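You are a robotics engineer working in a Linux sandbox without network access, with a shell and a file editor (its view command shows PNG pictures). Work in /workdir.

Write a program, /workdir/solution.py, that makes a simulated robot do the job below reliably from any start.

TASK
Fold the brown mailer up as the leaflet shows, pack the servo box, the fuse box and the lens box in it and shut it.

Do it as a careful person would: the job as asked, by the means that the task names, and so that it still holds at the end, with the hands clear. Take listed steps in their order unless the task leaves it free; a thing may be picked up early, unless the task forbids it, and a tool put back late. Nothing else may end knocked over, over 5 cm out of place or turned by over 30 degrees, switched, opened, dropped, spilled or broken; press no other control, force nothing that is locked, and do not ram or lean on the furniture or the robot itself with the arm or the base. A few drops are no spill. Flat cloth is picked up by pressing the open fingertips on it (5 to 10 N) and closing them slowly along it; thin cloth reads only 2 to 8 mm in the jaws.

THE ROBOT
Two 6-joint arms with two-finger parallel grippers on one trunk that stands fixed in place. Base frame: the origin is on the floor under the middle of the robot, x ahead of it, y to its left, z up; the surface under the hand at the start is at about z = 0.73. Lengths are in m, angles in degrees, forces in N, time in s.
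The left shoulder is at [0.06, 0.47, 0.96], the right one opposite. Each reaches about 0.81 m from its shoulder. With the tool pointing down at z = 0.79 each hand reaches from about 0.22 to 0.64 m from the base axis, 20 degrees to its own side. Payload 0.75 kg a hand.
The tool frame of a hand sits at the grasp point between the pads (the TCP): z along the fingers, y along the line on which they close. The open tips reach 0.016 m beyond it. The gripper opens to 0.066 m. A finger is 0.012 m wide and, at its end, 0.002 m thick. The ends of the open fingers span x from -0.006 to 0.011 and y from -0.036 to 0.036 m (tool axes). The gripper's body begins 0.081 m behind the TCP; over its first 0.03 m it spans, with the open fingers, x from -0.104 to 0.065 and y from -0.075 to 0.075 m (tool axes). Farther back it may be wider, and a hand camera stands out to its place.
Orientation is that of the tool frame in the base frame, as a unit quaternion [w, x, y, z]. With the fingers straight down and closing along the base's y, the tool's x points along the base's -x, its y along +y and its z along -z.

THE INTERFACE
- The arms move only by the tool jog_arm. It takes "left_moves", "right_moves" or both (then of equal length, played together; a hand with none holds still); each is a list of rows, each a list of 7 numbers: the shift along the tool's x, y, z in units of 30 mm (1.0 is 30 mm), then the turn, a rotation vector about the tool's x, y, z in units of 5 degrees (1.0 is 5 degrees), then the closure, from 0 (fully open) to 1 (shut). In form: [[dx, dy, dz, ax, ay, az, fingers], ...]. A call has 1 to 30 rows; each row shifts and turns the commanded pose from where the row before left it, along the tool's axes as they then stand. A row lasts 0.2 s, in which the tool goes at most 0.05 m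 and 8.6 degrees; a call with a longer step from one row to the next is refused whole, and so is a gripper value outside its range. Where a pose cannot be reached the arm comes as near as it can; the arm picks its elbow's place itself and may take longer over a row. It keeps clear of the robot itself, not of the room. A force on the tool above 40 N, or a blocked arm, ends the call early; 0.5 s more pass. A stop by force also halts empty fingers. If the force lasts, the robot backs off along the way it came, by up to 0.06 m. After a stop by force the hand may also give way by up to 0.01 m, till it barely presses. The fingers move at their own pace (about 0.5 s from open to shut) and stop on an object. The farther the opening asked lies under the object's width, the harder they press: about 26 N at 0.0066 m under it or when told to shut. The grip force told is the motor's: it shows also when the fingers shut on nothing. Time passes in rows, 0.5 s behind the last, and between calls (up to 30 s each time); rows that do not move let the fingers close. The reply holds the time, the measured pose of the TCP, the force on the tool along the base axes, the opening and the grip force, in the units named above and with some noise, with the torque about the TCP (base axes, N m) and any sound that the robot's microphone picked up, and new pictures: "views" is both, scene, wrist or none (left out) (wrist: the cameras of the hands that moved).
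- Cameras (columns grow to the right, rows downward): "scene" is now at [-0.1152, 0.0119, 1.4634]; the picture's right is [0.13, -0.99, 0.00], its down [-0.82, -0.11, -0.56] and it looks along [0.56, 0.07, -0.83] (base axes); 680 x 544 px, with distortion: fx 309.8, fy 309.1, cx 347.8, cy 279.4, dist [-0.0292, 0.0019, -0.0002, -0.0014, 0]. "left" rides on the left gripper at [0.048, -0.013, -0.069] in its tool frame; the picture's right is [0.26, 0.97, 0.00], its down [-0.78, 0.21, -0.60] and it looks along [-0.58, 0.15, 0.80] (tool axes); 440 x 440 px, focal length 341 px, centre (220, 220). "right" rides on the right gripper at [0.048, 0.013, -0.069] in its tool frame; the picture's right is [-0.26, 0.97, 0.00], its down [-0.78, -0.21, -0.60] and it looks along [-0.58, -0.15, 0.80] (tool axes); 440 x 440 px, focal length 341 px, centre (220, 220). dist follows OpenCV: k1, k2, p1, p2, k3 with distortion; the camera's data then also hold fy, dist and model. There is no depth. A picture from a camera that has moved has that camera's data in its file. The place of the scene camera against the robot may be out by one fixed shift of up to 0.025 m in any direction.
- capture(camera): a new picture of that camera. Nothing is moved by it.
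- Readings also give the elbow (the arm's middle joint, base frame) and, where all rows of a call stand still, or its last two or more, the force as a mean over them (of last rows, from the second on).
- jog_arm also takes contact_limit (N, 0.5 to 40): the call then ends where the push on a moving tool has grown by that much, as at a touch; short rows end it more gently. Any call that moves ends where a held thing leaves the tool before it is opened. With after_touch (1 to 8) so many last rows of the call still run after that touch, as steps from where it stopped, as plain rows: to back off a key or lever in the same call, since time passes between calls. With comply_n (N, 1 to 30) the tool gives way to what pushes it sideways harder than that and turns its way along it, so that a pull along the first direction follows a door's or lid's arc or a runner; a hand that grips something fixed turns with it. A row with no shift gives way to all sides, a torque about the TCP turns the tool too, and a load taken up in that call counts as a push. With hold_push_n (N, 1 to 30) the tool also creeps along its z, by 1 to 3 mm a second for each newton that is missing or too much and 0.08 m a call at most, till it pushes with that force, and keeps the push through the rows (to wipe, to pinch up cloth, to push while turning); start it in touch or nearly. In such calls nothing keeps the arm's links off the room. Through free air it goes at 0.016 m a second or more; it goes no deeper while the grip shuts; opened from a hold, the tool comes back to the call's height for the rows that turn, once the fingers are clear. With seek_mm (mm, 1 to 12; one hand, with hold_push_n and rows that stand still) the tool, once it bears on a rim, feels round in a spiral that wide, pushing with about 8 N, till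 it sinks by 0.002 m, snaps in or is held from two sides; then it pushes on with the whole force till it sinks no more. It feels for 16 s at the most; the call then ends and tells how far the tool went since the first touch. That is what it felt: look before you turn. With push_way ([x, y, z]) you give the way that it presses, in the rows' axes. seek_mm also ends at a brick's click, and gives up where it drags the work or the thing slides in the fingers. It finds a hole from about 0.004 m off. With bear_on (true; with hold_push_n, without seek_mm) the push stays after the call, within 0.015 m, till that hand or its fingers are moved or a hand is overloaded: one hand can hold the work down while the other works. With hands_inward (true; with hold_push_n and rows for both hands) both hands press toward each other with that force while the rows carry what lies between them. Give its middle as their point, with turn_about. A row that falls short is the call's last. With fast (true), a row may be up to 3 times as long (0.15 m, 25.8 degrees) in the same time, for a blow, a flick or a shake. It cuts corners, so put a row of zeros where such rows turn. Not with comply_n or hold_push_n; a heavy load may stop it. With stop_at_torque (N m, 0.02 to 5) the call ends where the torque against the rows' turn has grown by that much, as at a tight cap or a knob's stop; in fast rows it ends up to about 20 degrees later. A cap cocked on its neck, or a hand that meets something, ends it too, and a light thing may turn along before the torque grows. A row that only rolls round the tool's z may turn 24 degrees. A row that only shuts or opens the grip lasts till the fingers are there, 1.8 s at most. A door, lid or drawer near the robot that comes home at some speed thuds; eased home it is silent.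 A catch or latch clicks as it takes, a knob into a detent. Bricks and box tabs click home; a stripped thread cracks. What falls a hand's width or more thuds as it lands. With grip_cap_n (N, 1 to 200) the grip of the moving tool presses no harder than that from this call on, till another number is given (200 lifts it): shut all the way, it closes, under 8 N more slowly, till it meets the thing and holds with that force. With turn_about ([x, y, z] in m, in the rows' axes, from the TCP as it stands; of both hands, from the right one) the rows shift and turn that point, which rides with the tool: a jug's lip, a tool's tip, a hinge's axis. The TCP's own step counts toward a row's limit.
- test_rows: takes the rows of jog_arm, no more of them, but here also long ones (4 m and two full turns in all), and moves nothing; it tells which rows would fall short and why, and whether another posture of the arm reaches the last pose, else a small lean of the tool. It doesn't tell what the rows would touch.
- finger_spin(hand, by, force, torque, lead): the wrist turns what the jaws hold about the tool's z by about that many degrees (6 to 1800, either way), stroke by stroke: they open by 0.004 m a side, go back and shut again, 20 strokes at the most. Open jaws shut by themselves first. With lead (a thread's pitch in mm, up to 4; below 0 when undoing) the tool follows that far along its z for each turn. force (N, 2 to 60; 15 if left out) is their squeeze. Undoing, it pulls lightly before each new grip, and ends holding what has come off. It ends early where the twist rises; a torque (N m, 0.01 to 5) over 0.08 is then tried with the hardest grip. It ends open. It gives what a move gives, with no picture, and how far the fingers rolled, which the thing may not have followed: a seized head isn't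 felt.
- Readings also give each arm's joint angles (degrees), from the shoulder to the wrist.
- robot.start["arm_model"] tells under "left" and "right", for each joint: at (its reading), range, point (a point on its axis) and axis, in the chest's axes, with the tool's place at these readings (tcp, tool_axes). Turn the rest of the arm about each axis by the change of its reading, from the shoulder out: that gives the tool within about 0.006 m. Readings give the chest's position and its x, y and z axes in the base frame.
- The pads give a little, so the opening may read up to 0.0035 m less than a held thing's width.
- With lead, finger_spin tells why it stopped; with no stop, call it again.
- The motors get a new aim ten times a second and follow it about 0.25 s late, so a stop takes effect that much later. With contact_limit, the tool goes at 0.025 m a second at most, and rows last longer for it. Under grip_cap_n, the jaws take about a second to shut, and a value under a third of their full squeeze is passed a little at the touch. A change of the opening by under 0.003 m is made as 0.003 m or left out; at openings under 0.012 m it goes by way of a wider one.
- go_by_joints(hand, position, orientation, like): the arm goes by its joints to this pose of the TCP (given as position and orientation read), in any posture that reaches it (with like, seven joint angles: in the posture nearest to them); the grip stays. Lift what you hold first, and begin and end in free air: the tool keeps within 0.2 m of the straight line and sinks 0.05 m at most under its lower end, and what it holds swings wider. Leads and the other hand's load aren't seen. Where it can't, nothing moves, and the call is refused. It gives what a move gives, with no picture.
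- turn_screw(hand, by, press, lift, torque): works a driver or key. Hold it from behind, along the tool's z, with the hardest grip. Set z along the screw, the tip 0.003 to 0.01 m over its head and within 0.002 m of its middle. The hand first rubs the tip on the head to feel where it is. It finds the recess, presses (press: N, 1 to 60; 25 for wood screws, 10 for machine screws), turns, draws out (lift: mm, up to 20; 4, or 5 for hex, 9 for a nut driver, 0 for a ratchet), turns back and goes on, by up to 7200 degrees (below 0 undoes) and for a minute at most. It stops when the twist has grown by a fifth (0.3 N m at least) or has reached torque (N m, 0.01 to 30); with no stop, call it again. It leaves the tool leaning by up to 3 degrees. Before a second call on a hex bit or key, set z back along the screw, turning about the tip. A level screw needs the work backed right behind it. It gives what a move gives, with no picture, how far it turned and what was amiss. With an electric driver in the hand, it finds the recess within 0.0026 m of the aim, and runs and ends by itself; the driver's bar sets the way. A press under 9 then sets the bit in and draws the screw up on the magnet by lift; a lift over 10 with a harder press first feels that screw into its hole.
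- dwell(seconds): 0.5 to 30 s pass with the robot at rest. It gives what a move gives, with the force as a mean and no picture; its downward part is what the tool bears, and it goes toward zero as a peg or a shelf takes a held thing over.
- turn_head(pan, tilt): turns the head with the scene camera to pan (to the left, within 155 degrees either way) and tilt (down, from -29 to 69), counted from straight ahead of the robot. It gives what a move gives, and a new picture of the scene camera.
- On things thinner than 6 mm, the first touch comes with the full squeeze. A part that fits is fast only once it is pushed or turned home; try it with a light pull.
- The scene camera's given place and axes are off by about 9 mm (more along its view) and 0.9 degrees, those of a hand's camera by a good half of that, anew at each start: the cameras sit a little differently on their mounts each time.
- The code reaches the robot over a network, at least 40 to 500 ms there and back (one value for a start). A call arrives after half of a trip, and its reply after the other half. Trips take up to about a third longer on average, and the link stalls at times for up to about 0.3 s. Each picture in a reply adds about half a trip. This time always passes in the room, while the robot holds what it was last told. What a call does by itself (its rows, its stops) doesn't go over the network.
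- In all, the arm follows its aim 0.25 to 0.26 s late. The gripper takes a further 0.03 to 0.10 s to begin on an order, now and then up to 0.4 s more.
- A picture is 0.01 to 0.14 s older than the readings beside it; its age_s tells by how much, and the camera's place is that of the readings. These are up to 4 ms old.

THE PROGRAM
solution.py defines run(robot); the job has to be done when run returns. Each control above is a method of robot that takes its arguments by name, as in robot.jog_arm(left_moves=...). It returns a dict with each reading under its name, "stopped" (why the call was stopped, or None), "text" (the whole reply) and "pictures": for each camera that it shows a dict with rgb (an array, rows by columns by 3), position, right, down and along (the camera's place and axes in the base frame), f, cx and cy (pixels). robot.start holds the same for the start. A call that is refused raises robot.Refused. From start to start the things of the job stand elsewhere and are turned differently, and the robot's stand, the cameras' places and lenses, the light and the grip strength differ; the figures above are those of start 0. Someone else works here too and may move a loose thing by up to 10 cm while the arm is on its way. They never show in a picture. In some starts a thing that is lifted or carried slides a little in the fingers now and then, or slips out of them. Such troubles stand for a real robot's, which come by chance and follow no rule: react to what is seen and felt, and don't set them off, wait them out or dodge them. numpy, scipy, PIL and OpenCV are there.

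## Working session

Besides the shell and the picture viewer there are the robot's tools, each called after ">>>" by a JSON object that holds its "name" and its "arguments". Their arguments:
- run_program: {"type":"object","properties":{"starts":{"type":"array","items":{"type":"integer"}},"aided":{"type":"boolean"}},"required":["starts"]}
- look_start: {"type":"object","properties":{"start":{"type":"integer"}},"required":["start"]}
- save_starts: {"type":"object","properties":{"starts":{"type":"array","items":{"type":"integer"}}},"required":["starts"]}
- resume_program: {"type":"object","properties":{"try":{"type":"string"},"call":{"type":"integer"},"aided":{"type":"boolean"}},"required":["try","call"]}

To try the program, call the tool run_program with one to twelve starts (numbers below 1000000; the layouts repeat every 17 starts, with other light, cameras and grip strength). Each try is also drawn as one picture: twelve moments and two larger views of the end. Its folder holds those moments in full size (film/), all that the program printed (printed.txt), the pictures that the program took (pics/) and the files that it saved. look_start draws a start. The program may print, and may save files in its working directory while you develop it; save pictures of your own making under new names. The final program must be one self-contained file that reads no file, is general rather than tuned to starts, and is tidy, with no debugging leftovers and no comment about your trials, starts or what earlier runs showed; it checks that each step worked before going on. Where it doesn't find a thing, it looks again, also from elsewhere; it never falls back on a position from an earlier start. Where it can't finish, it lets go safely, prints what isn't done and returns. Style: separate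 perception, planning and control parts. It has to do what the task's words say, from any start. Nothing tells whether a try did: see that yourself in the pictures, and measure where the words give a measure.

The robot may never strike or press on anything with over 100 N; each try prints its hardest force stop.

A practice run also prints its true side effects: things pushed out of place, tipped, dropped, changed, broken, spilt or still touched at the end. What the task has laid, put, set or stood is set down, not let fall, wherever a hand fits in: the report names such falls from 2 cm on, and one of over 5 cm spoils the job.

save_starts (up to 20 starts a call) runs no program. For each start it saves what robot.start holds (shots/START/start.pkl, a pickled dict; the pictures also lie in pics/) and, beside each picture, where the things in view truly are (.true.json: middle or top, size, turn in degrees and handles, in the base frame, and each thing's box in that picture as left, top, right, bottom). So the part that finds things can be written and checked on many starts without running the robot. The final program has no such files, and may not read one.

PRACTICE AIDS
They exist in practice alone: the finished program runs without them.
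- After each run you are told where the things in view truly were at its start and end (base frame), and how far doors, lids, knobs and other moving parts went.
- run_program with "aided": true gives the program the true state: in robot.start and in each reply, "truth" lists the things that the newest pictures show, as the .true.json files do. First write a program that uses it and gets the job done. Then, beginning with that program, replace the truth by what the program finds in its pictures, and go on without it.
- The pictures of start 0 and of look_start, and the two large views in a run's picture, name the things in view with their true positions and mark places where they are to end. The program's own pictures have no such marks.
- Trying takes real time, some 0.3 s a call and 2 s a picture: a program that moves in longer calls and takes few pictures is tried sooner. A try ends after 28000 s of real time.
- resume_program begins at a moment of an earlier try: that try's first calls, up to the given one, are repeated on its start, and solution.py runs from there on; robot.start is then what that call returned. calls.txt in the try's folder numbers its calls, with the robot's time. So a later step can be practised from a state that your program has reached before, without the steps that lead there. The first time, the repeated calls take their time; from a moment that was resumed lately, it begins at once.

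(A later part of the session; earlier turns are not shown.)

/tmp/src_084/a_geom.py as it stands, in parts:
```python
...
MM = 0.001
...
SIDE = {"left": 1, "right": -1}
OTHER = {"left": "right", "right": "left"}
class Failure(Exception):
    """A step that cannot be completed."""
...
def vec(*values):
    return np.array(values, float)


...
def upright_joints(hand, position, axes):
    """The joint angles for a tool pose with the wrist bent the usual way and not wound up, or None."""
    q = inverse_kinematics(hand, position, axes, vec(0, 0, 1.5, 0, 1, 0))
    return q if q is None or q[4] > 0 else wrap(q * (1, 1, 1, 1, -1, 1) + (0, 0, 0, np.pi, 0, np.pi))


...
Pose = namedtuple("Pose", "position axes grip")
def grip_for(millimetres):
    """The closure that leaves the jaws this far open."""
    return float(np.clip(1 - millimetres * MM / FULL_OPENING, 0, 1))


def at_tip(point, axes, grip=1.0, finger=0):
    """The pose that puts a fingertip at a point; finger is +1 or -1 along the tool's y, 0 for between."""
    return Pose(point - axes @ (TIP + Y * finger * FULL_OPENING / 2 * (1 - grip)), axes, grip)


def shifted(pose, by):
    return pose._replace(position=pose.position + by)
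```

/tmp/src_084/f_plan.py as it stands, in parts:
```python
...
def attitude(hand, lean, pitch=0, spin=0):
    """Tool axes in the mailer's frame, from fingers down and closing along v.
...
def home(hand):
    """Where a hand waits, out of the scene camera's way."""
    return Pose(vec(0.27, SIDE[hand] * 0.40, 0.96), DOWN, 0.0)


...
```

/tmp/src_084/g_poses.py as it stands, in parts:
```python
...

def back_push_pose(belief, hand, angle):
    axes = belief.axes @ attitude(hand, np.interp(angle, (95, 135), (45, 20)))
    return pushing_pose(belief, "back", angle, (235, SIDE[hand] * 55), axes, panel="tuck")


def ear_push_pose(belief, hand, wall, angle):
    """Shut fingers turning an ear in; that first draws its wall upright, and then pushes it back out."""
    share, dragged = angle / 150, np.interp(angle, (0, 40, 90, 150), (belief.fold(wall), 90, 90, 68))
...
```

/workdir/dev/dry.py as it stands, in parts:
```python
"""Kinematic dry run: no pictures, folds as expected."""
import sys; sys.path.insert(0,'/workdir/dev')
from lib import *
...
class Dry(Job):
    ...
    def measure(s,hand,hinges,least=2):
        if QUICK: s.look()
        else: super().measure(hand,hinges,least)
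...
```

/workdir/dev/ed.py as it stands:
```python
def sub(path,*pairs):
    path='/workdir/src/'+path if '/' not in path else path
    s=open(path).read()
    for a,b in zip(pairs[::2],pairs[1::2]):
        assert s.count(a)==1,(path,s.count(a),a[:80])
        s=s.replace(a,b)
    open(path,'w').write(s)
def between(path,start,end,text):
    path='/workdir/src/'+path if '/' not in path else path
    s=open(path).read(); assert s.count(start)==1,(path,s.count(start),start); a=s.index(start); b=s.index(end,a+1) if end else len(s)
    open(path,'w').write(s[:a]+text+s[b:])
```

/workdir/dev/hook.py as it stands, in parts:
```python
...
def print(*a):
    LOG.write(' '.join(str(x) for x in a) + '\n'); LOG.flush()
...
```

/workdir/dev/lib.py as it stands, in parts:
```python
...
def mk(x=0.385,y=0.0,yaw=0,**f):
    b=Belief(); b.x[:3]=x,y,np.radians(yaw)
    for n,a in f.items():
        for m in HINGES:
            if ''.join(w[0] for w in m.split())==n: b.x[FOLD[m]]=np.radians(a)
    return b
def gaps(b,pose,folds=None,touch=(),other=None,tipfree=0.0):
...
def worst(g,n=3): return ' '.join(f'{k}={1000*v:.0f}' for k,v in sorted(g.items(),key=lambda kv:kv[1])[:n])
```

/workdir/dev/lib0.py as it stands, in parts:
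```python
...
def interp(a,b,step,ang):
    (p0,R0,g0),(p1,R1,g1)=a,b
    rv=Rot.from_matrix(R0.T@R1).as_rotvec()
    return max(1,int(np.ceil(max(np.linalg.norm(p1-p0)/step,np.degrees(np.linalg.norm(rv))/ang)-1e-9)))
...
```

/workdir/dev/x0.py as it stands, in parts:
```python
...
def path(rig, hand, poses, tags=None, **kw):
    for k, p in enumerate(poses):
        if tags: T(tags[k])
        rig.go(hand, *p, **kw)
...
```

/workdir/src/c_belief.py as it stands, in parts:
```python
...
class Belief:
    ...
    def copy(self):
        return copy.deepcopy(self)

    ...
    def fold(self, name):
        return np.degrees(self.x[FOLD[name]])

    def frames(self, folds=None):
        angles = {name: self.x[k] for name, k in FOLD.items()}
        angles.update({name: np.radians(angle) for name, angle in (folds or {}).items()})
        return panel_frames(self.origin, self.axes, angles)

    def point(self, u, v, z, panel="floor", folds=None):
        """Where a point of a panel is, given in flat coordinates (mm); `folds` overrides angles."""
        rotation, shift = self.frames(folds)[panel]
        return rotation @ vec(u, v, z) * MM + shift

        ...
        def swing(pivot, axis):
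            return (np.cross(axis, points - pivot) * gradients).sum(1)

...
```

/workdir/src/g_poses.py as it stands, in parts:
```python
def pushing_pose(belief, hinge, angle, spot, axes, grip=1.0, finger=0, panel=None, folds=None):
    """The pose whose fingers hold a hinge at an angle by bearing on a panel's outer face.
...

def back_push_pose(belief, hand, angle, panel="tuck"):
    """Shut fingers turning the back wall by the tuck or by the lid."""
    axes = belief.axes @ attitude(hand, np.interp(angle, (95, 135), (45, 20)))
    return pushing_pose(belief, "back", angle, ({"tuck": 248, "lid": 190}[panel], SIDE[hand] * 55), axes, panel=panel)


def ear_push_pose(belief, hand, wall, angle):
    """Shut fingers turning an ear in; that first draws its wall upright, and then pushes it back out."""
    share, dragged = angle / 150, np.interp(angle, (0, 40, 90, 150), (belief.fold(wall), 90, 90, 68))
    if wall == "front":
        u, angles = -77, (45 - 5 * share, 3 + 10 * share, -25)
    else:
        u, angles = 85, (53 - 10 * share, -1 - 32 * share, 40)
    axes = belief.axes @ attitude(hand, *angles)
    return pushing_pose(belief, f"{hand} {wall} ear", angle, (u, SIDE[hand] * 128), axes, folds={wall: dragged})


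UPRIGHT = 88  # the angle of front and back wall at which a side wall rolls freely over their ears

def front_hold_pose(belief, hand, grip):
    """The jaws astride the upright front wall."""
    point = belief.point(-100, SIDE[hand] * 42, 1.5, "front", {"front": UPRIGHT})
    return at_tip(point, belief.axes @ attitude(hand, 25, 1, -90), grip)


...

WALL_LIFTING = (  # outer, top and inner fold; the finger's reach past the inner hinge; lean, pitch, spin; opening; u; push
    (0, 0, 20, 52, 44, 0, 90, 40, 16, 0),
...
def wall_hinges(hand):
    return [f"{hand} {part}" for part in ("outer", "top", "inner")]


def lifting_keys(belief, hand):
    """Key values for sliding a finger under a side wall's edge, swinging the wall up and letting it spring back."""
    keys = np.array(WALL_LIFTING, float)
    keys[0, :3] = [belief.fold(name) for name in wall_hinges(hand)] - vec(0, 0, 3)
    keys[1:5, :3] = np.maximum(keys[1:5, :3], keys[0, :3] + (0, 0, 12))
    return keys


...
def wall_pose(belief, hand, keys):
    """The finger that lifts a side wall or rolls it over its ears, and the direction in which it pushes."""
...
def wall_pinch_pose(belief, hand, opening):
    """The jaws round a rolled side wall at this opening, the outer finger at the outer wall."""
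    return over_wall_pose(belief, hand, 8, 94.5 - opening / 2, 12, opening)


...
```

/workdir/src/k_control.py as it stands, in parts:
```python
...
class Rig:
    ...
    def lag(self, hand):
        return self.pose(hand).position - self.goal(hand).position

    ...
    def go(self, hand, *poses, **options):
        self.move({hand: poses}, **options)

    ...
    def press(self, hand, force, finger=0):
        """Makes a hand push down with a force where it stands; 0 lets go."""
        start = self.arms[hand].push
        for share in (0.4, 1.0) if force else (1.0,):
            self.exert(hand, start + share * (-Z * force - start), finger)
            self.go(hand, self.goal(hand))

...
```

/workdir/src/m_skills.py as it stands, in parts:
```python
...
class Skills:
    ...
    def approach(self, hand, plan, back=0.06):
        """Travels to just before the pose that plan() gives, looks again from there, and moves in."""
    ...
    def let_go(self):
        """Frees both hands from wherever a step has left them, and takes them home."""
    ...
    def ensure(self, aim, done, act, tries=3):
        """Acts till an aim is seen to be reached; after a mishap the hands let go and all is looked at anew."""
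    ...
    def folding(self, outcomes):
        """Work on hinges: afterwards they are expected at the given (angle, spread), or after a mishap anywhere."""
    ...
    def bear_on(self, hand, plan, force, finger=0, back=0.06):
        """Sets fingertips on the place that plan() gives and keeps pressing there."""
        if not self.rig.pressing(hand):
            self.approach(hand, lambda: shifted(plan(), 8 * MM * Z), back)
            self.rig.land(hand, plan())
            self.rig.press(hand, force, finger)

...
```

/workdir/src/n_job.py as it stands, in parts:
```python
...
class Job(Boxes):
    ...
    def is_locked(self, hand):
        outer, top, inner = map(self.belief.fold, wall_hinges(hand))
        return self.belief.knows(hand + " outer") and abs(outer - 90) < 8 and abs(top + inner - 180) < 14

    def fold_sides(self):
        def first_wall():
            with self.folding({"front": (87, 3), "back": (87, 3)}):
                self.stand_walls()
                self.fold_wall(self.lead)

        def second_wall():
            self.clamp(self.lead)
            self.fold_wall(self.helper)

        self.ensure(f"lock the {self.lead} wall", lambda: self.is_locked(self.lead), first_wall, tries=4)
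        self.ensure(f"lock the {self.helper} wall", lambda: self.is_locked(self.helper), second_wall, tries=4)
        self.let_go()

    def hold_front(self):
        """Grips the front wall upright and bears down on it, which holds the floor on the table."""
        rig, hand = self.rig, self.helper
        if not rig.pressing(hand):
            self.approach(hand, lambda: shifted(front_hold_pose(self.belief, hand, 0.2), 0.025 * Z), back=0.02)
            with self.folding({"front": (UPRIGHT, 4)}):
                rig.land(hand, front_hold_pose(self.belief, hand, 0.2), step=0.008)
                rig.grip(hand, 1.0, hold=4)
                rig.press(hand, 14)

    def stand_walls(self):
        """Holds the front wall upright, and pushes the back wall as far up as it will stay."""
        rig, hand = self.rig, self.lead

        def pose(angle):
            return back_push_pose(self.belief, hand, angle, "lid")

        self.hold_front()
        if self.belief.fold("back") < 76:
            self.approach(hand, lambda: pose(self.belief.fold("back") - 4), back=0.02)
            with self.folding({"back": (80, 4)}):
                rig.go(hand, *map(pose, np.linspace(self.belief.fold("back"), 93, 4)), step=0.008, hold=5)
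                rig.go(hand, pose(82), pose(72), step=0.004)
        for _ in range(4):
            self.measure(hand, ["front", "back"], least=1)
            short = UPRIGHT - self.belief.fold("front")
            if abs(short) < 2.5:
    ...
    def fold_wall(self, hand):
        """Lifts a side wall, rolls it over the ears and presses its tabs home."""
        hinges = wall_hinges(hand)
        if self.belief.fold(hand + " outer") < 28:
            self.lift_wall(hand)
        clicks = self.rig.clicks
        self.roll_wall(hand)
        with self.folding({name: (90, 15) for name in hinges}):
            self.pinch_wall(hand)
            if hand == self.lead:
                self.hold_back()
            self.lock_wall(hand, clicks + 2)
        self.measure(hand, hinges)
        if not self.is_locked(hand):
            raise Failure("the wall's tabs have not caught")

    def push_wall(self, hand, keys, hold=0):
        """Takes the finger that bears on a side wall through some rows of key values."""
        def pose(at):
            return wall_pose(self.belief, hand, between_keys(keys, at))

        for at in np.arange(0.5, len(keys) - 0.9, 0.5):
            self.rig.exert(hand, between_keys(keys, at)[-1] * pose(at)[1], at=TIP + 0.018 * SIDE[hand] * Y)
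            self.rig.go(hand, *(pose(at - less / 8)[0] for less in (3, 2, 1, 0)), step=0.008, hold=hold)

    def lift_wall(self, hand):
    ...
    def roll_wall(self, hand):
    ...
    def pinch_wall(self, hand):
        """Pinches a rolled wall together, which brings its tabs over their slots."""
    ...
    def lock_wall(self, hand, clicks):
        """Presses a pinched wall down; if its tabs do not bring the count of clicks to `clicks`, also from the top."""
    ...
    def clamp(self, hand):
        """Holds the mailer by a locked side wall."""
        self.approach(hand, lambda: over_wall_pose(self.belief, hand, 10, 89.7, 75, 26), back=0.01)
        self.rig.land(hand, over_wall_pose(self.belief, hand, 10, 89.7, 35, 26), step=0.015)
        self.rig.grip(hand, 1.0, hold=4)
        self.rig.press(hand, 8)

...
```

```bash
cd /workdir; export OMP_NUM_THREADS=1; cat > /tmp/e2.py <<'EOF'
import sys; sys.path.insert(0,'/workdir/dev')
from ed import *
between('g_poses.py','def back_push_pose','def ear_push_pose','''def back_push_pose(belief, hand, angle):
    """Shut fingers turning the back wall by the tuck."""
    axes = belief.axes @ attitude(hand, np.interp(angle, (95, 135), (45, 20)))
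    return pushing_pose(belief, "back", angle, (np.interp(angle, (60, 130), (235, 248)), SIDE[hand] * 55), axes, panel="tuck")


''')
between('g_poses.py','def front_hold_pose','WALL_LIFTING = (','''def floor_hold_pose(belief, hand):
    """The fingertips together on the floor, clear of the far side wall's swing."""
    return at_tip(belief.point(-4, SIDE[hand] * 22, 5), belief.axes @ attitude(hand, 15, -10, -90), 0.94)


def ear_span_pose(belief, hand, walls, start):
    """The fingers lying across the sloping tops of a side's two ears, like the keystone of an arch.

    Their opening then sets the angles `walls` of front and back wall, which stood at `start` when the fingers landed.
    """
    s, along = SIDE[hand], np.interp(np.mean(start), (60, 74), (45, 37))
    folds = dict(zip(("front", "back"), walls))
    front, back = (belief.point(way * (130.8 - 0.635 * along), s * (89.7 + along), 1.5, f"{hand} {wall} ear", folds)
                   for way, wall in zip((-1, 1), folds))
    run, _, rise = belief.axes.T @ (back - front)
    axes = belief.axes @ attitude(hand, 62, -np.degrees(np.arctan2(rise, run)), 90)
    return Pose((front + back) / 2 - axes @ vec(10.6, 0, 7) * MM, axes, grip_for(np.hypot(run, rise) / MM - 12.4))


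''')
between('n_job.py','    def fold_sides(self):','    def push_wall','''    def fold_sides(self):
        def first_wall():
            if self.lies_low(self.lead):
                self.bear_on(self.helper, lambda: floor_hold_pose(self.belief, self.helper), 14)
                self.lift_wall(self.lead)
            with self.folding({"front": (UPRIGHT, 2), "back": (UPRIGHT, 2)}):
                self.stand_walls(self.helper)
                self.fold_wall(self.lead)

        def second_wall():
            self.clamp(self.lead)
            if self.lies_low(self.helper):
                self.lift_wall(self.helper)
            self.fold_wall(self.helper)

        self.ensure(f"lock the {self.lead} wall", lambda: self.is_locked(self.lead), first_wall, tries=4)
        self.ensure(f"lock the {self.helper} wall", lambda: self.is_locked(self.helper), second_wall, tries=4)
        self.let_go()

    def stand_walls(self, hand):
        """Holds front and back wall upright, and the mailer down, by bearing on the two ears of a side."""
        rig, walls = self.rig, ("front", "back")

        def standing():
            return vec(*map(self.belief.fold, walls))

        def pose(angles):
            return shifted(ear_span_pose(landed, hand, angles, start), offset)

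        self.approach(hand, lambda: shifted(ear_span_pose(self.belief, hand, standing(), standing()), 8 * MM * Z), back=0.01)
        landed, start, offset = self.belief.copy(), standing(), -rig.lag(hand) * (1, 1, 0)
        rig.go(hand, pose(start), step=0.004)
        rig.press(hand, 14)
        asked, change = start, UPRIGHT - start
        for _ in range(4):
            with self.folding({wall: (UPRIGHT, 4) for wall in walls}):
                rig.go(hand, *map(pose, np.linspace(asked, asked + change, 2 + int(np.abs(change).max() / 2))), hold=3)
            self.measure(OTHER[hand], walls, least=1)
            asked, change = asked + change, UPRIGHT - standing()
            if np.abs(change).max() < 2.5:
                return
            if np.abs(change).max() > 9:
                break
        raise Failure("the front and back walls do not stand upright")

    def fold_wall(self, hand):
        """Rolls a half-raised side wall over the ears and presses its tabs home."""
        hinges, clicks = wall_hinges(hand), self.rig.clicks
        self.roll_wall(hand)
        with self.folding({name: (90, 15) for name in hinges}):
            self.pinch_wall(hand)
            self.lock_wall(hand, clicks + 2)
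        self.measure(hand, hinges)
        if not self.is_locked(hand):
            raise Failure("the wall's tabs have not caught")

''')
sub('n_job.py','''        if self.belief.fold(hand + " outer") < 28:
            raise Failure("the wall has not come up")''','''        if self.lies_low(hand):
            raise Failure("the wall has not come up")''',
'''    def fold_sides(self):''','''    def lies_low(self, hand):
        return self.belief.fold(hand + " outer") < 28

    def fold_sides(self):''')
EOF
python3 /tmp/e2.py; cat > /tmp/t.py <<'EOF'
import sys; sys.path.insert(0,'/workdir/dev')
from lib import *
for y0 in (0.067,-0.02):
  for f,bk in ((62,62),(69,63),(80,80)):
    b=mk(0.38,y0,0,f=f,b=bk,lfe=96,rfe=96,lbe=87,rbe=87,li=22,ri=28)
    p=floor_hold_pose(b,'right'); out=[]
    for k in lifting_keys(b,'left')[[3,4,5]]:
        q=wall_pose(b,'left',k)[0]; out.append(worst(gaps(b,p,dict(zip(wall_hinges('left'),k[:3])),touch=('floor',),other=q),2))
    print(y0,f,bk,'floor',np.degrees(upright_joints('right',p.position,p.axes)).round(),out[-1])
    for w in ((f,bk),(88,88)):
        p=ear_span_pose(b,'right',w,(f,bk)); q=wall_pinch_pose(b,'left',28)
        fr=b.frames(dict(front=w[0],back=w[1]))
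        print('    span',w,round(66*(1-p.grip),1),np.degrees(upright_joints('right',p.position,p.axes)).round(),worst(gaps(b,p,dict(front=w[0],back=w[1]),other=q),5))
EOF
python3 /tmp/t.py
```

```text
0.067 62 62 floor [ 59.  53.  67.  -1.  42. 148.] right front ear=16 front=17
    span (62, 62) 66.0 [  40.   42.  103.  106.   44. -141.] right front ear=-1 right back ear=-0 right inner=31 right wing=37 back=41
    span (88, 88) 16.5 [  40.   44.  102.  107.   45. -143.] right front ear=-0 right back ear=1 right wing=13 right inner=20 back=36
0.067 69 63 floor [ 59.  53.  67.  -1.  42. 148.] right front ear=17 front=17
    span (69, 63) 64.0 [  40.   42.  102.  107.   44. -143.] right back ear=-1 right front ear=-1 right inner=30 right wing=35 front=37
    span (88, 88) 21.1 [  40.   44.  102.  107.   45. -143.] right front ear=-1 right back ear=1 right wing=13 right inner=21 front=34
0.067 80 80 floor [ 59.  53.  67.  -1.  42. 148.] lid=15 front=16
    span (80, 80) 45.6 [  40.   43.  102.  106.   45. -142.] right front ear=-0 right back ear=0 right wing=10 right inner=27 front=32
    span (88, 88) 30.4 [  40.   43.  102.  107.   45. -142.] right front ear=-0 right back ear=1 right wing=13 right inner=23 lid=30
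-0.02 62 62 floor [ 53.  42.  91.   3.  29. 140.] right front ear=16 front=17
    span (62, 62) 66.0 [  30.   37.  115.  102.   52. -149.] right front ear=-1 right back ear=-0 right inner=31 right wing=37 back=41
    span (88, 88) 16.5 [  30.   39.  114.  104.   52. -151.] right front ear=-0 right back ear=1 right wing=13 right inner=20 back=36
-0.02 69 63 floor [ 53.  42.  91.   3.  29. 140.] right front ear=17 front=17
    span (69, 63) 64.0 [  30.   37.  115.  103.   51. -151.] right back ear=-1 right front ear=-1 right inner=30 right wing=35 front=37
    span (88, 88) 21.1 [  30.   39.  114.  104.   52. -151.] right front ear=-1 right back ear=1 right wing=13 right inner=21 front=34
-0.02 80 80 floor [ 53.  42.  91.   3.  29. 140.] lid=15 front=16
    span (80, 80) 45.6 [  30.   38.  115.  103.   52. -149.] right front ear=-0 right back ear=0 right wing=10 right inner=27 front=32
    span (88, 88) 30.4 [  30.   39.  115.  103.   52. -150.] right front ear=-0 right back ear=1 right wing=13 right inner=23 lid=30
```

```bash
cd /workdir; ls; wc -l src/*.py; ls dev; ls runs | tail -12
```

```text
__pycache__
dev
pics
runs
shots
solution.py
src
src_old
start0
   165 src/a_geom.py
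   119 src/b_model.py
   472 src/c_belief.py
    81 src/d_table.py
   236 src/f_plan.py
   239 src/g_poses.py
   178 src/h_layout.py
   203 src/k_control.py
   361 src/m_skills.py
   515 src/n_job.py
  2569 total
L
S
T
base.py
bays.pkl
cal0.py
cal1.py
cal2.py
cal3.py
dry.py
e1.py
e2.py
ed.py
f1.py
ff.py
fitlib.py
hook.py
hook_old.py
kin.py
kin0.py
last.sh
lg.py
lib.py
lib0.py
lib1.py
maps.py
mk.py
mk.sh
mont.py
o_ear.py
opt.py
plot.py
recal.py
relook.py
s0.py
series.py
stiff.py
x0.py
x1.py
x2.py
x3.py
x4.py
x5.py
x6.py
x7.py
x8.py
x9.py
xa.py
xb.py
xc.py
xd.py
084_start11
084_start13
084_start4
084_start7
084_start8
085_start11
085_start15
085_start2
085_start3
085_start5
085_start7
085_start9
```

```bash
cd /workdir; cat src/n_job.py
```

```text
# ----------------------------------------------------------------------------
# The job, step by step
# ----------------------------------------------------------------------------

class Job(Boxes):

    @property
    def lead(self):
        return lead_hand(self.bay)

    @property
    def helper(self):
        return OTHER[self.lead]

    def steps(self):
        return [("find the mailer and calibrate the arms", self.get_bearings),
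                ("lay the blank out within reach", self.lay_out),
                ("lift the edges of the side walls", self.lift_side_edges),
                ("raise the back wall", self.raise_back),
                ("raise the front wall", self.raise_front),
                ("turn the ears in", self.turn_ears),
                ("fold and lock the side walls", self.fold_sides),
                ("pack the boxes", self.pack_boxes),
                ("bend the tuck and the wings", self.bend_flaps),
                ("shut the lid", self.shut_lid)]

    def reach_fold(self, hinge, least, act, tries=3):
        self.ensure(f"fold the {hinge} part", lambda: self.belief.knows(hinge) and self.belief.fold(hinge) >= least, act, tries)

    def get_bearings(self):
        for hand in SIDE:
            self.rig.jump(hand, home(hand))
        for head in (None, (0, 56), (12, 62), (-12, 50)):
            if head:
                self.rig.call("turn_head", pan=head[0], tilt=head[1])
            view = self.view("scene")
            fit = search_mailer(self.belief, view)
            self.bay = survey_bay(fit.belief, view) if trusted(fit) and fit.score > 40 else None
            if self.bay:
                break
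        else:
            raise Failure("the mailer and its bay are not to be seen")
        self.belief.adopt(fit.belief)
        self.ensure("calibrate the arms", lambda: all(self.belief.spread(ZEROS[hand])[3:].max() < 0.012 for hand in SIDE),
                    lambda: self.calibrate(CALIBRATION_VIEWS))
        self.bay = survey_bay(self.belief, self.view("scene")) or self.bay

    def calibrate(self, views):
        """Learns the arms' and cameras' errors by looking at the flat blank in many attitudes."""
        for hand in SIDE:
            for *angles, (u, v), distance in views:
                pose = vantage_near(self.obstacles(hand), self.belief.point(u, SIDE[hand] * v, 0), distance, *angles)
                if pose is not None:
                    with contextlib.suppress(NoWay):
                        self.travel(hand, pose, hold=2)
                        self.look(hand, slip=0)
                        self.belief.adopt(fit_fingers(self.belief, self.last_views[hand]))
            self.go_home(hand)

    def lay_out(self):
        flat, upright = work_places(self.bay)

        def make_room():
            self.make_room(swept_room(self.belief, flat) + work_room(self.bay, flat, FLAT_WORK_ROOM),
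                           work_room(self.bay, upright, UPRIGHT_WORK_ROOM))

        def tow():
            make_room()
            self.tow(flat)

        self.ensure("tow the blank", lambda: lies_at(self.belief, flat, 8 * MM, 3), tow, tries=5)
        self.calibrate(WORKING_VIEWS)
        self.belief.end_calibration()
        make_room()

    def nip(self, hand, nip):
        """Spans a low panel with the jaws and rolls the hand over the inner finger, which creases the panel up."""
        rig = self.rig

        def pose(roll, opening=FULL_OPENING):
            return nip_pose(self.belief, nip, roll, opening)

        def pinching(rolls):
            return [pose(roll, rig.opening(hand))._replace(grip=1.0) for roll in rolls]

        self.approach(hand, lambda: shifted(pose(NIP_LEVEL), 8 * MM * Z), back=0.04)
        with self.folding({nip.panel: (self.belief.fold(nip.panel) + 13, 9)}):
            rig.land(hand, pose(NIP_LEVEL))
            rig.press(hand, nip.push, nip.finger)
            rig.go(hand, pose(NIP_LEVEL, FULL_OPENING - (nip.gap + 3) * MM), hold=1)
            rig.grip(hand, 1.0, hold=3, grip_cap_n=6)
            span = rig.opening(hand)
            rolls = [NIP_LEVEL - 1.5, *np.linspace(NIP_LEVEL, nip.roll, 7)]
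            rig.go(hand, *pinching(rolls), step_angle=8.3, hold=2, grip_cap_n=nip.squeeze)
            if rig.opening(hand) > 0.85 * span:
                rig.exert(hand, -Z * nip.push * 0.7, nip.finger)
                rig.go(hand, *pinching(nip.roll - vec(7, 15, 22)), grip_cap_n=6)
                off = shifted(pose(nip.roll - 22), 3 * MM * Z)
            else:
                off = shifted(rig.goal(hand), 8 * MM * Z)._replace(grip=grip_for(rig.opening(hand) / MM + 10))
            rig.exert(hand, 0)
            rig.go(hand, off, shifted(pose(8), 0.018 * Z), step_angle=5, **FREE_GRIP)
        self.measure(hand, [nip.panel], least=1)

    def lift_edge(self, hand, part, least):
        def act():
            self.go_home(OTHER[hand])
            self.nip(hand, nip_for(hand, part))

        self.reach_fold(nip_for(hand, part).panel, least, act, tries=5)

    def lift_side_edges(self):
        for hand in (self.helper, self.lead):
            self.lift_edge(hand, "inner", 17)

    def raise_back(self):
        hand, wing = self.lead, self.lead + " wing"

        def by_the_wing():
            self.lift_edge(hand, "wing", 13)
            self.anchor(self.helper)
            with self.folding({"back": (48, 15), "lid": (1, 3), "tuck": (0, 2), wing: (15, 8)}):
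                self.swing_back_up(hand)
            self.measure(hand, ["back", "lid", wing])

        def by_the_tuck():
            self.anchor(self.helper)
            with self.folding({"back": (80, 6), "lid": (1, 3), "tuck": (0, 3)}):
                self.bend(hand, "back", 146, lambda angle: back_push_pose(self.belief, hand, angle), "tuck", 1.25, 20)
            self.measure(hand, ["back", "lid", "tuck"])

        self.reach_fold("back", 30, by_the_wing)
        self.reach_fold("back", 76, by_the_tuck)

    def swing_back_up(self, hand):
        """Slides a finger under a wing, grips it, and swings the lid and the back wall up by it."""
        rig = self.rig

        def hold(back, grip=1.0):
            return wing_hold_pose(self.belief, hand, back, grip)

        self.approach(hand, lambda: scoop_pose(self.belief, hand, 145))
        rig.go(hand, scoop_pose(self.belief, hand, 112), hold(0, 0.0), step=0.006)
        rig.go(hand, *(hold(0, grip) for grip in np.linspace(0.1, 0.9, 9)))
        rig.go(hand, hold(0), hold=3, grip_cap_n=14)
        for angles in (np.linspace(8, 102, 12), np.linspace(92, 60, 4)):
            rig.go(hand, *map(hold, angles), step=0.012)
        rig.grip(hand, 0.6, **FREE_GRIP)
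        rig.back_out(hand, 0.05)

    def keep_in_place(self, hand):
        """Anchors the mailer with a hand at the place where its walls are folded."""
        place = work_places(self.bay)[1]
        self.ensure("tow the mailer", lambda: lies_at(self.belief, place, 12 * MM, 4), lambda: self.tow(place))
        self.anchor(hand)

    def raise_front(self):
        hand, nip = self.lead, nip_for(self.lead, "front")

        def lift():
            self.keep_in_place(self.helper)
            self.nip(hand, nip)

        def curl():
            self.keep_in_place(self.helper)
            with self.folding({"front": (80, 8)}):
                self.curl_front(hand, nip)
            self.retire(hand)
            self.measure(hand, ["front"])

        room = work_room(self.bay, work_places(self.bay)[1], UPRIGHT_WORK_ROOM)
        self.go_home(hand)
        self.make_room(room, room)
        self.reach_fold("front", 22, lift, tries=6)
        self.reach_fold("front", 62, curl)

    def curl_front(self, hand, nip):
        """Turns the nipped front wall right over with the outer finger, so that it stays up."""
        rig, inward, finger = self.rig, self.belief.axes @ X, TIP - 0.02 * nip.finger * Y

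        def pose(angle):
            return curl_pose(self.belief, nip, start, angle)

        start = self.belief.fold("front")
        self.approach(hand, lambda: shifted(pose(start), -6 * MM * inward))
        rig.exert(hand, 3 * inward, at=finger)
        rig.go(hand, pose(start), hold=1)
        angles = [start] + [angle for angle in (43, 64, 90, 111, 139) if angle > start + 4]
        for first, last in zip(angles, angles[1:]):
            force = 4 * inward if last <= 90 else 5 * inner_normal(self.belief, "front", {"front": last})
            rig.exert(hand, force, at=finger)
            rig.go(hand, *map(pose, np.linspace(first, last, 4)[1:]), step=0.005)
        rig.wait(10)
        rig.exert(hand, 0)
        rig.go(hand, *map(pose, (125, 110, 95, 80)), shifted(pose(76), -6 * MM * inward), step=0.008)

    def turn_ear(self, hand, wall):
        ear = f"{hand} {wall} ear"

        def act():
            if not self.rig.pressing(OTHER[hand]):
                self.go_home(hand)
                self.keep_in_place(OTHER[hand])
            with self.folding({ear: (88, 8), wall: (66, 5)}):
                self.bend(hand, ear, 150, lambda angle: ear_push_pose(self.belief, hand, wall, angle), ear, 2.0, 10)
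            self.measure(hand, [ear, wall])

        self.reach_fold(ear, 80, act)

    def turn_ears(self):
        for hand, wall in itertools.product((self.lead, self.helper), ("back", "front")):
            self.turn_ear(hand, wall)

    def is_locked(self, hand):
        outer, top, inner = map(self.belief.fold, wall_hinges(hand))
        return self.belief.knows(hand + " outer") and abs(outer - 90) < 8 and abs(top + inner - 180) < 14

    def lies_low(self, hand):
        return self.belief.fold(hand + " outer") < 28

    def fold_sides(self):
        def first_wall():
            if self.lies_low(self.lead):
                self.bear_on(self.helper, lambda: floor_hold_pose(self.belief, self.helper), 14)
                self.lift_wall(self.lead)
            with self.folding({"front": (UPRIGHT, 2), "back": (UPRIGHT, 2)}):
                self.stand_walls(self.helper)
                self.fold_wall(self.lead)

        def second_wall():
            self.clamp(self.lead)
            if self.lies_low(self.helper):
                self.lift_wall(self.helper)
            self.fold_wall(self.helper)

        self.ensure(f"lock the {self.lead} wall", lambda: self.is_locked(self.lead), first_wall, tries=4)
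        self.ensure(f"lock the {self.helper} wall", lambda: self.is_locked(self.helper), second_wall, tries=4)
        self.let_go()

    def stand_walls(self, hand):
        """Holds front and back wall upright, and the mailer down, by bearing on the two ears of a side."""
        rig, walls = self.rig, ("front", "back")

        def standing():
            return vec(*map(self.belief.fold, walls))

        def pose(angles):
            return shifted(ear_span_pose(landed, hand, angles, start), offset)

        self.approach(hand, lambda: shifted(ear_span_pose(self.belief, hand, standing(), standing()), 8 * MM * Z), back=0.01)
        landed, start, offset = self.belief.copy(), standing(), -rig.lag(hand) * (1, 1, 0)
        rig.go(hand, pose(start), step=0.004)
        rig.press(hand, 14)
        asked, change = start, UPRIGHT - start
        for _ in range(4):
            with self.folding({wall: (UPRIGHT, 4) for wall in walls}):
                rig.go(hand, *map(pose, np.linspace(asked, asked + change, 2 + int(np.abs(change).max() / 2))), hold=3)
            self.measure(OTHER[hand], walls, least=1)
            asked, change = asked + change, UPRIGHT - standing()
            if np.abs(change).max() < 2.5:
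                return
            if np.abs(change).max() > 9:
                break
        raise Failure("the front and back walls do not stand upright")

    def fold_wall(self, hand):
        """Rolls a half-raised side wall over the ears and presses its tabs home."""
        hinges, clicks = wall_hinges(hand), self.rig.clicks
        self.roll_wall(hand)
        with self.folding({name: (90, 15) for name in hinges}):
            self.pinch_wall(hand)
            self.lock_wall(hand, clicks + 2)
        self.measure(hand, hinges)
        if not self.is_locked(hand):
            raise Failure("the wall's tabs have not caught")

    def push_wall(self, hand, keys, hold=0):
        """Takes the finger that bears on a side wall through some rows of key values."""
        def pose(at):
            return wall_pose(self.belief, hand, between_keys(keys, at))

        for at in np.arange(0.5, len(keys) - 0.9, 0.5):
            self.rig.exert(hand, between_keys(keys, at)[-1] * pose(at)[1], at=TIP + 0.018 * SIDE[hand] * Y)
            self.rig.go(hand, *(pose(at - less / 8)[0] for less in (3, 2, 1, 0)), step=0.008, hold=hold)

    def lift_wall(self, hand):
        def start():
            return wall_pose(self.belief, hand, lifting_keys(self.belief, hand)[0])[0]

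        self.approach(hand, lambda: shifted(start(), 0.02 * SIDE[hand] * self.belief.axes @ Y))
        keys = lifting_keys(self.belief, hand)
        with self.folding(dict(zip(wall_hinges(hand), ((50, 8), (keys[0, 1] + 2, 4), (keys[0, 2] + 5, 6))))):
            self.rig.go(hand, start(), step=0.008)
            self.push_wall(hand, keys)
        self.retire(hand, 0.04)
        self.measure(hand, wall_hinges(hand), least=1)
        if self.lies_low(hand):
            raise Failure("the wall has not come up")

    def roll_wall(self, hand):
        def start(gap=0):
            pose, normal = wall_pose(self.belief, hand, rolling_keys(self.belief, hand)[0])
            return shifted(pose, -gap * normal)

        self.approach(hand, lambda: start(8 * MM), back=0.04)
        keys = rolling_keys(self.belief, hand)
        ears = {f"{hand} {wall} ear": (90, 2) for wall in ("front", "back")}
        with self.folding({**ears, **dict(zip(wall_hinges(hand), ((80, 10), (70, 15), (80, 15))))}):
            self.rig.land(hand, start())
            self.push_wall(hand, keys, hold=1)

    def pinch_wall(self, hand):
        """Pinches a rolled wall together, which brings its tabs over their slots."""
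        def pinch(opening):
            return wall_pinch_pose(self.belief, hand, opening)

        self.rig.exert(hand, 2 * Z)
        self.rig.go(hand, pinch(28), step=0.003)
        self.rig.go(hand, pinch(20)._replace(grip=1.0), hold=2)
        self.rig.go(hand, pinch(9.4)._replace(grip=1.0), step=0.003, hold=3)
        if not 5 * MM < self.rig.opening(hand) < 15 * MM:
            raise Failure("the wall has not rolled over")
        self.rig.press(hand, 10)

    def lock_wall(self, hand, clicks):
        """Presses a pinched wall down; if its tabs do not bring the count of clicks to `clicks`, also from the top."""
        rig = self.rig
        for force in (18, 28, 8):
            rig.exert(hand, -force * Z)
            rig.go(hand, rig.goal(hand), hold=3)
        rig.exert(hand, 0)
        rig.grip(hand, grip_for(30))
        rig.back_out(hand, 0.07, step=0.015)
        if rig.clicks < clicks:
            rig.go(hand, over_wall_pose(self.belief, hand, 0, 88.5, 76, 4), hold=2)
            rig.land(hand, over_wall_pose(self.belief, hand, 0, 88.5, 64, 4))
            rig.press(hand, 22)
            rig.wait(1)
            rig.press(hand, 0)
            rig.shift(hand, 0.015 * Z)

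    def clamp(self, hand):
        """Holds the mailer by a locked side wall."""
        self.approach(hand, lambda: over_wall_pose(self.belief, hand, 10, 89.7, 75, 26), back=0.01)
        self.rig.land(hand, over_wall_pose(self.belief, hand, 10, 89.7, 35, 26), step=0.015)
        self.rig.grip(hand, 1.0, hold=4)
        self.rig.press(hand, 8)

    def pack(self, name):
        def act():
            plan = best_transfer(self.grasps(name), slot(self.belief, name), self.both_obstacles(without=name), True)
            if plan:
                self.transfer(name, *plan, inside=True)
            else:
                self.park([name], Zones(swept_room(self.belief, self.belief.x[POSE])))

        self.ensure(f"pack the {name} box", lambda: is_packed(self.belief, self.box(name)), act, tries=6)

    def pack_boxes(self):
        self.look(slip=2 * MM)
        for name in SLOTS:
            self.pack(name)

    def hold_inside(self, hand):
        """Holds the mailer down by the packed box on the hand's side."""
        def pose():
            return inside_hold_pose(self.belief, hand, self.boxes["fuse" if hand == "left" else "servo"])

        if not self.rig.pressing(hand):
            self.go_home(OTHER[hand])
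            self.travel(hand, shifted(pose(), 8 * MM * Z - 0.085 * pose().axes[:, 2]))
            self.rig.go(hand, shifted(pose(), 8 * MM * Z))
            self.rig.land(hand, pose())
            self.rig.press(hand, 15)

    def leave_inside(self, hand):
        if self.rig.pressing(hand):
            self.rig.exert(hand, 0)
            self.rig.shift(hand, 5 * MM * Z)
            self.rig.back_out(hand, 0.085)

    def bend_flaps(self):
        def bend(hand, hinge, rest, move):
            def act():
                self.leave_inside(hand)
                self.hold_inside(OTHER[hand])
                with self.folding({hinge: (rest, 15), "lid": (self.belief.fold("lid"), 3)}):
                    move(hand)
                self.measure(hand, [hinge, "lid"])

            self.reach_fold(hinge, 0.82 * rest, act)

        bend(self.helper, "tuck", 60, self.bend_tuck)
        for hand in (self.helper, self.lead):
            bend(hand, hand + " wing", 103, self.bend_wing)
        self.go_home(self.lead)
        self.leave_inside(self.helper)

    def bend_tuck(self, hand):
        rig = self.rig

        def pose(angle, grip=1.0):
            return tuck_hold_pose(self.belief, hand, angle, grip)

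        self.approach(hand, lambda: pose(self.belief.fold("tuck"), 0.6))
        rig.grip(hand, 1.0, hold=4, grip_cap_n=14)
        rig.go(hand, *map(pose, np.linspace(self.belief.fold("tuck"), 105, 13)), step_angle=5)
        rig.wait(6)
        rig.go(hand, *map(pose, np.linspace(105, 68, 5)), step_angle=5)
        rig.grip(hand, 0.7, **FREE_GRIP)
        rig.back_out(hand, 0.07)

    def bend_wing(self, hand):
        """Folds a wing right over and pinches it to the lid, so that it springs back no farther than square."""
        rig, wing = self.rig, hand + " wing"

        def pose(angle):
            return wing_pose(self.belief, hand, angle)

        def normal(angle):
            return inner_normal(self.belief, wing, {wing: angle})

        self.approach(hand, lambda: shifted(pose(self.belief.fold(wing)), -0.01 * normal(self.belief.fold(wing))), 0.04)
        angles = [self.belief.fold(wing)] + [a for a in (30, 60, 90, 115, 140) if a > self.belief.fold(wing) + 5]
        for first, last in zip(angles, angles[1:]):
            force = 3 * normal(last - 10) * ((0.3, 1, 0) if last > 120 else 1)
            rig.exert(hand, force, at=TIP + 0.025 * SIDE[hand] * Y)
            rig.go(hand, *map(pose, np.linspace(first, last, 5)[1:]), step=0.006)
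        rig.exert(hand, 0)
        rig.go(hand, pose(160), pose(175)._replace(grip=1.0), hold=4, grip_cap_n=9)
        rig.wait(10)
        rig.go(hand, *map(pose, (160, 140, 120, 100, 80)), step=0.008, **FREE_GRIP)
        rig.back_out(hand, 0.04)

    def hold_wall(self, hand):
        self.bear_on(hand, lambda: wall_hold_pose(self.belief, hand), 18, -SIDE[hand])

    def shut_lid(self):
        def crease():
            self.hold_wall(self.helper)
            with self.folding({"lid": (49, 10), "tuck": (60, 8)}):
                self.crease_lid(self.lead)
            self.measure(self.lead, ["lid", "tuck"])

        def shut():
            self.reach_fold("lid", 35, crease)
            self.hold_wall(self.helper)
            with self.folding({"lid": (88, 12), "tuck": (90, 4), "left wing": (90, 4), "right wing": (90, 4)}):
                self.tuck_in(self.lead)
            self.go_home(self.helper)
            self.measure(self.lead, ["lid"])

        self.reach_fold("lid", 86, shut)

    def crease_lid(self, hand):
        """Draws the lid forward by the root of its tuck and holds it there till its crease has set."""
        rig = self.rig

        def pose(lid, tuck):
            return crease_pose(self.belief, hand, lid, tuck)

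        def short_of_tuck():
            return shifted(pose(self.belief.fold("lid"), self.belief.fold("tuck")), -8 * MM * inner_normal(self.belief, "tuck", {}))

        self.approach(hand, short_of_tuck, back=0.02)
        rig.go(hand, pose(self.belief.fold("lid"), self.belief.fold("tuck")), step=0.004)
        angles = [self.belief.fold("lid")] + [a for a in (12, 25, 40, 55, 68, 78) if a > self.belief.fold("lid") + 3]
        for first, last in zip(angles, angles[1:]):
            along, _, across = self.belief.frames({"lid": last})["lid"][0].T
            rig.exert(hand, 2.7 * across - 4 * along)
            rig.go(hand, pose((first + last) / 2, 72), pose(last, 72), step=0.008)
        rig.wait(10)
        rig.exert(hand, 0)
        rig.go(hand, pose(65, 65), pose(52, 60), pose(40, 55), step=0.008)
        self.retire(hand, 0.02)

    def tuck_in(self, hand):
        """Squeezes the tuck under the lid, steers it in behind the front wall, and presses the lid down."""
        rig, s = self.rig, SIDE[hand]

        def angles(at):
            keys = [(self.belief.fold("lid"), self.belief.fold("tuck")), (53, 78), (54, 96), (55, 113), (62, 114), (70, 107)]
            return between_keys(keys, at)

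        def pose(at):
            return straddle_pose(self.belief, hand, *angles(at))

        self.approach(hand, lambda: shifted(pose(0), 8 * MM * Z), back=0.02)
        for at in np.arange(0.5, 5.1, 0.5):
            folds = dict(zip(("lid", "tuck"), angles(at)))
            rig.exert(hand, min(3, 1 + at) * inner_normal(self.belief, "tuck", folds)
                      + np.interp(at, (0, 3, 5), (0, 1, 2.5)) * inner_normal(self.belief, "lid", folds))
            rig.go(hand, pose(at - 0.25), pose(at), step=0.005, step_angle=3)
        rig.exert(hand, -3 * Z, at=TIP + 0.025 * s * Y)
        rig.go(hand, lid_press_pose(self.belief, hand, 71, 46, -24), lid_press_pose(self.belief, hand, 72), step_angle=3)
        rig.go(hand, *(lid_press_pose(self.belief, hand, lid) for lid in (78, 84, 91)), step=0.005)
        rig.press(hand, 6, s)
        rig.wait(10)
        self.retire(hand)


def run(robot):
    job = Job(robot)
    steps = job.steps()
    try:
        while steps:
            steps[0][1]()
            steps.pop(0)
        print("The mailer is folded, packed and shut.")
    except Failure as failure:
        print(f"Stopped: {failure}. Not done: {'; '.join(name for name, _ in steps)}.")
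    with contextlib.suppress(Failure):
        job.let_go()
```

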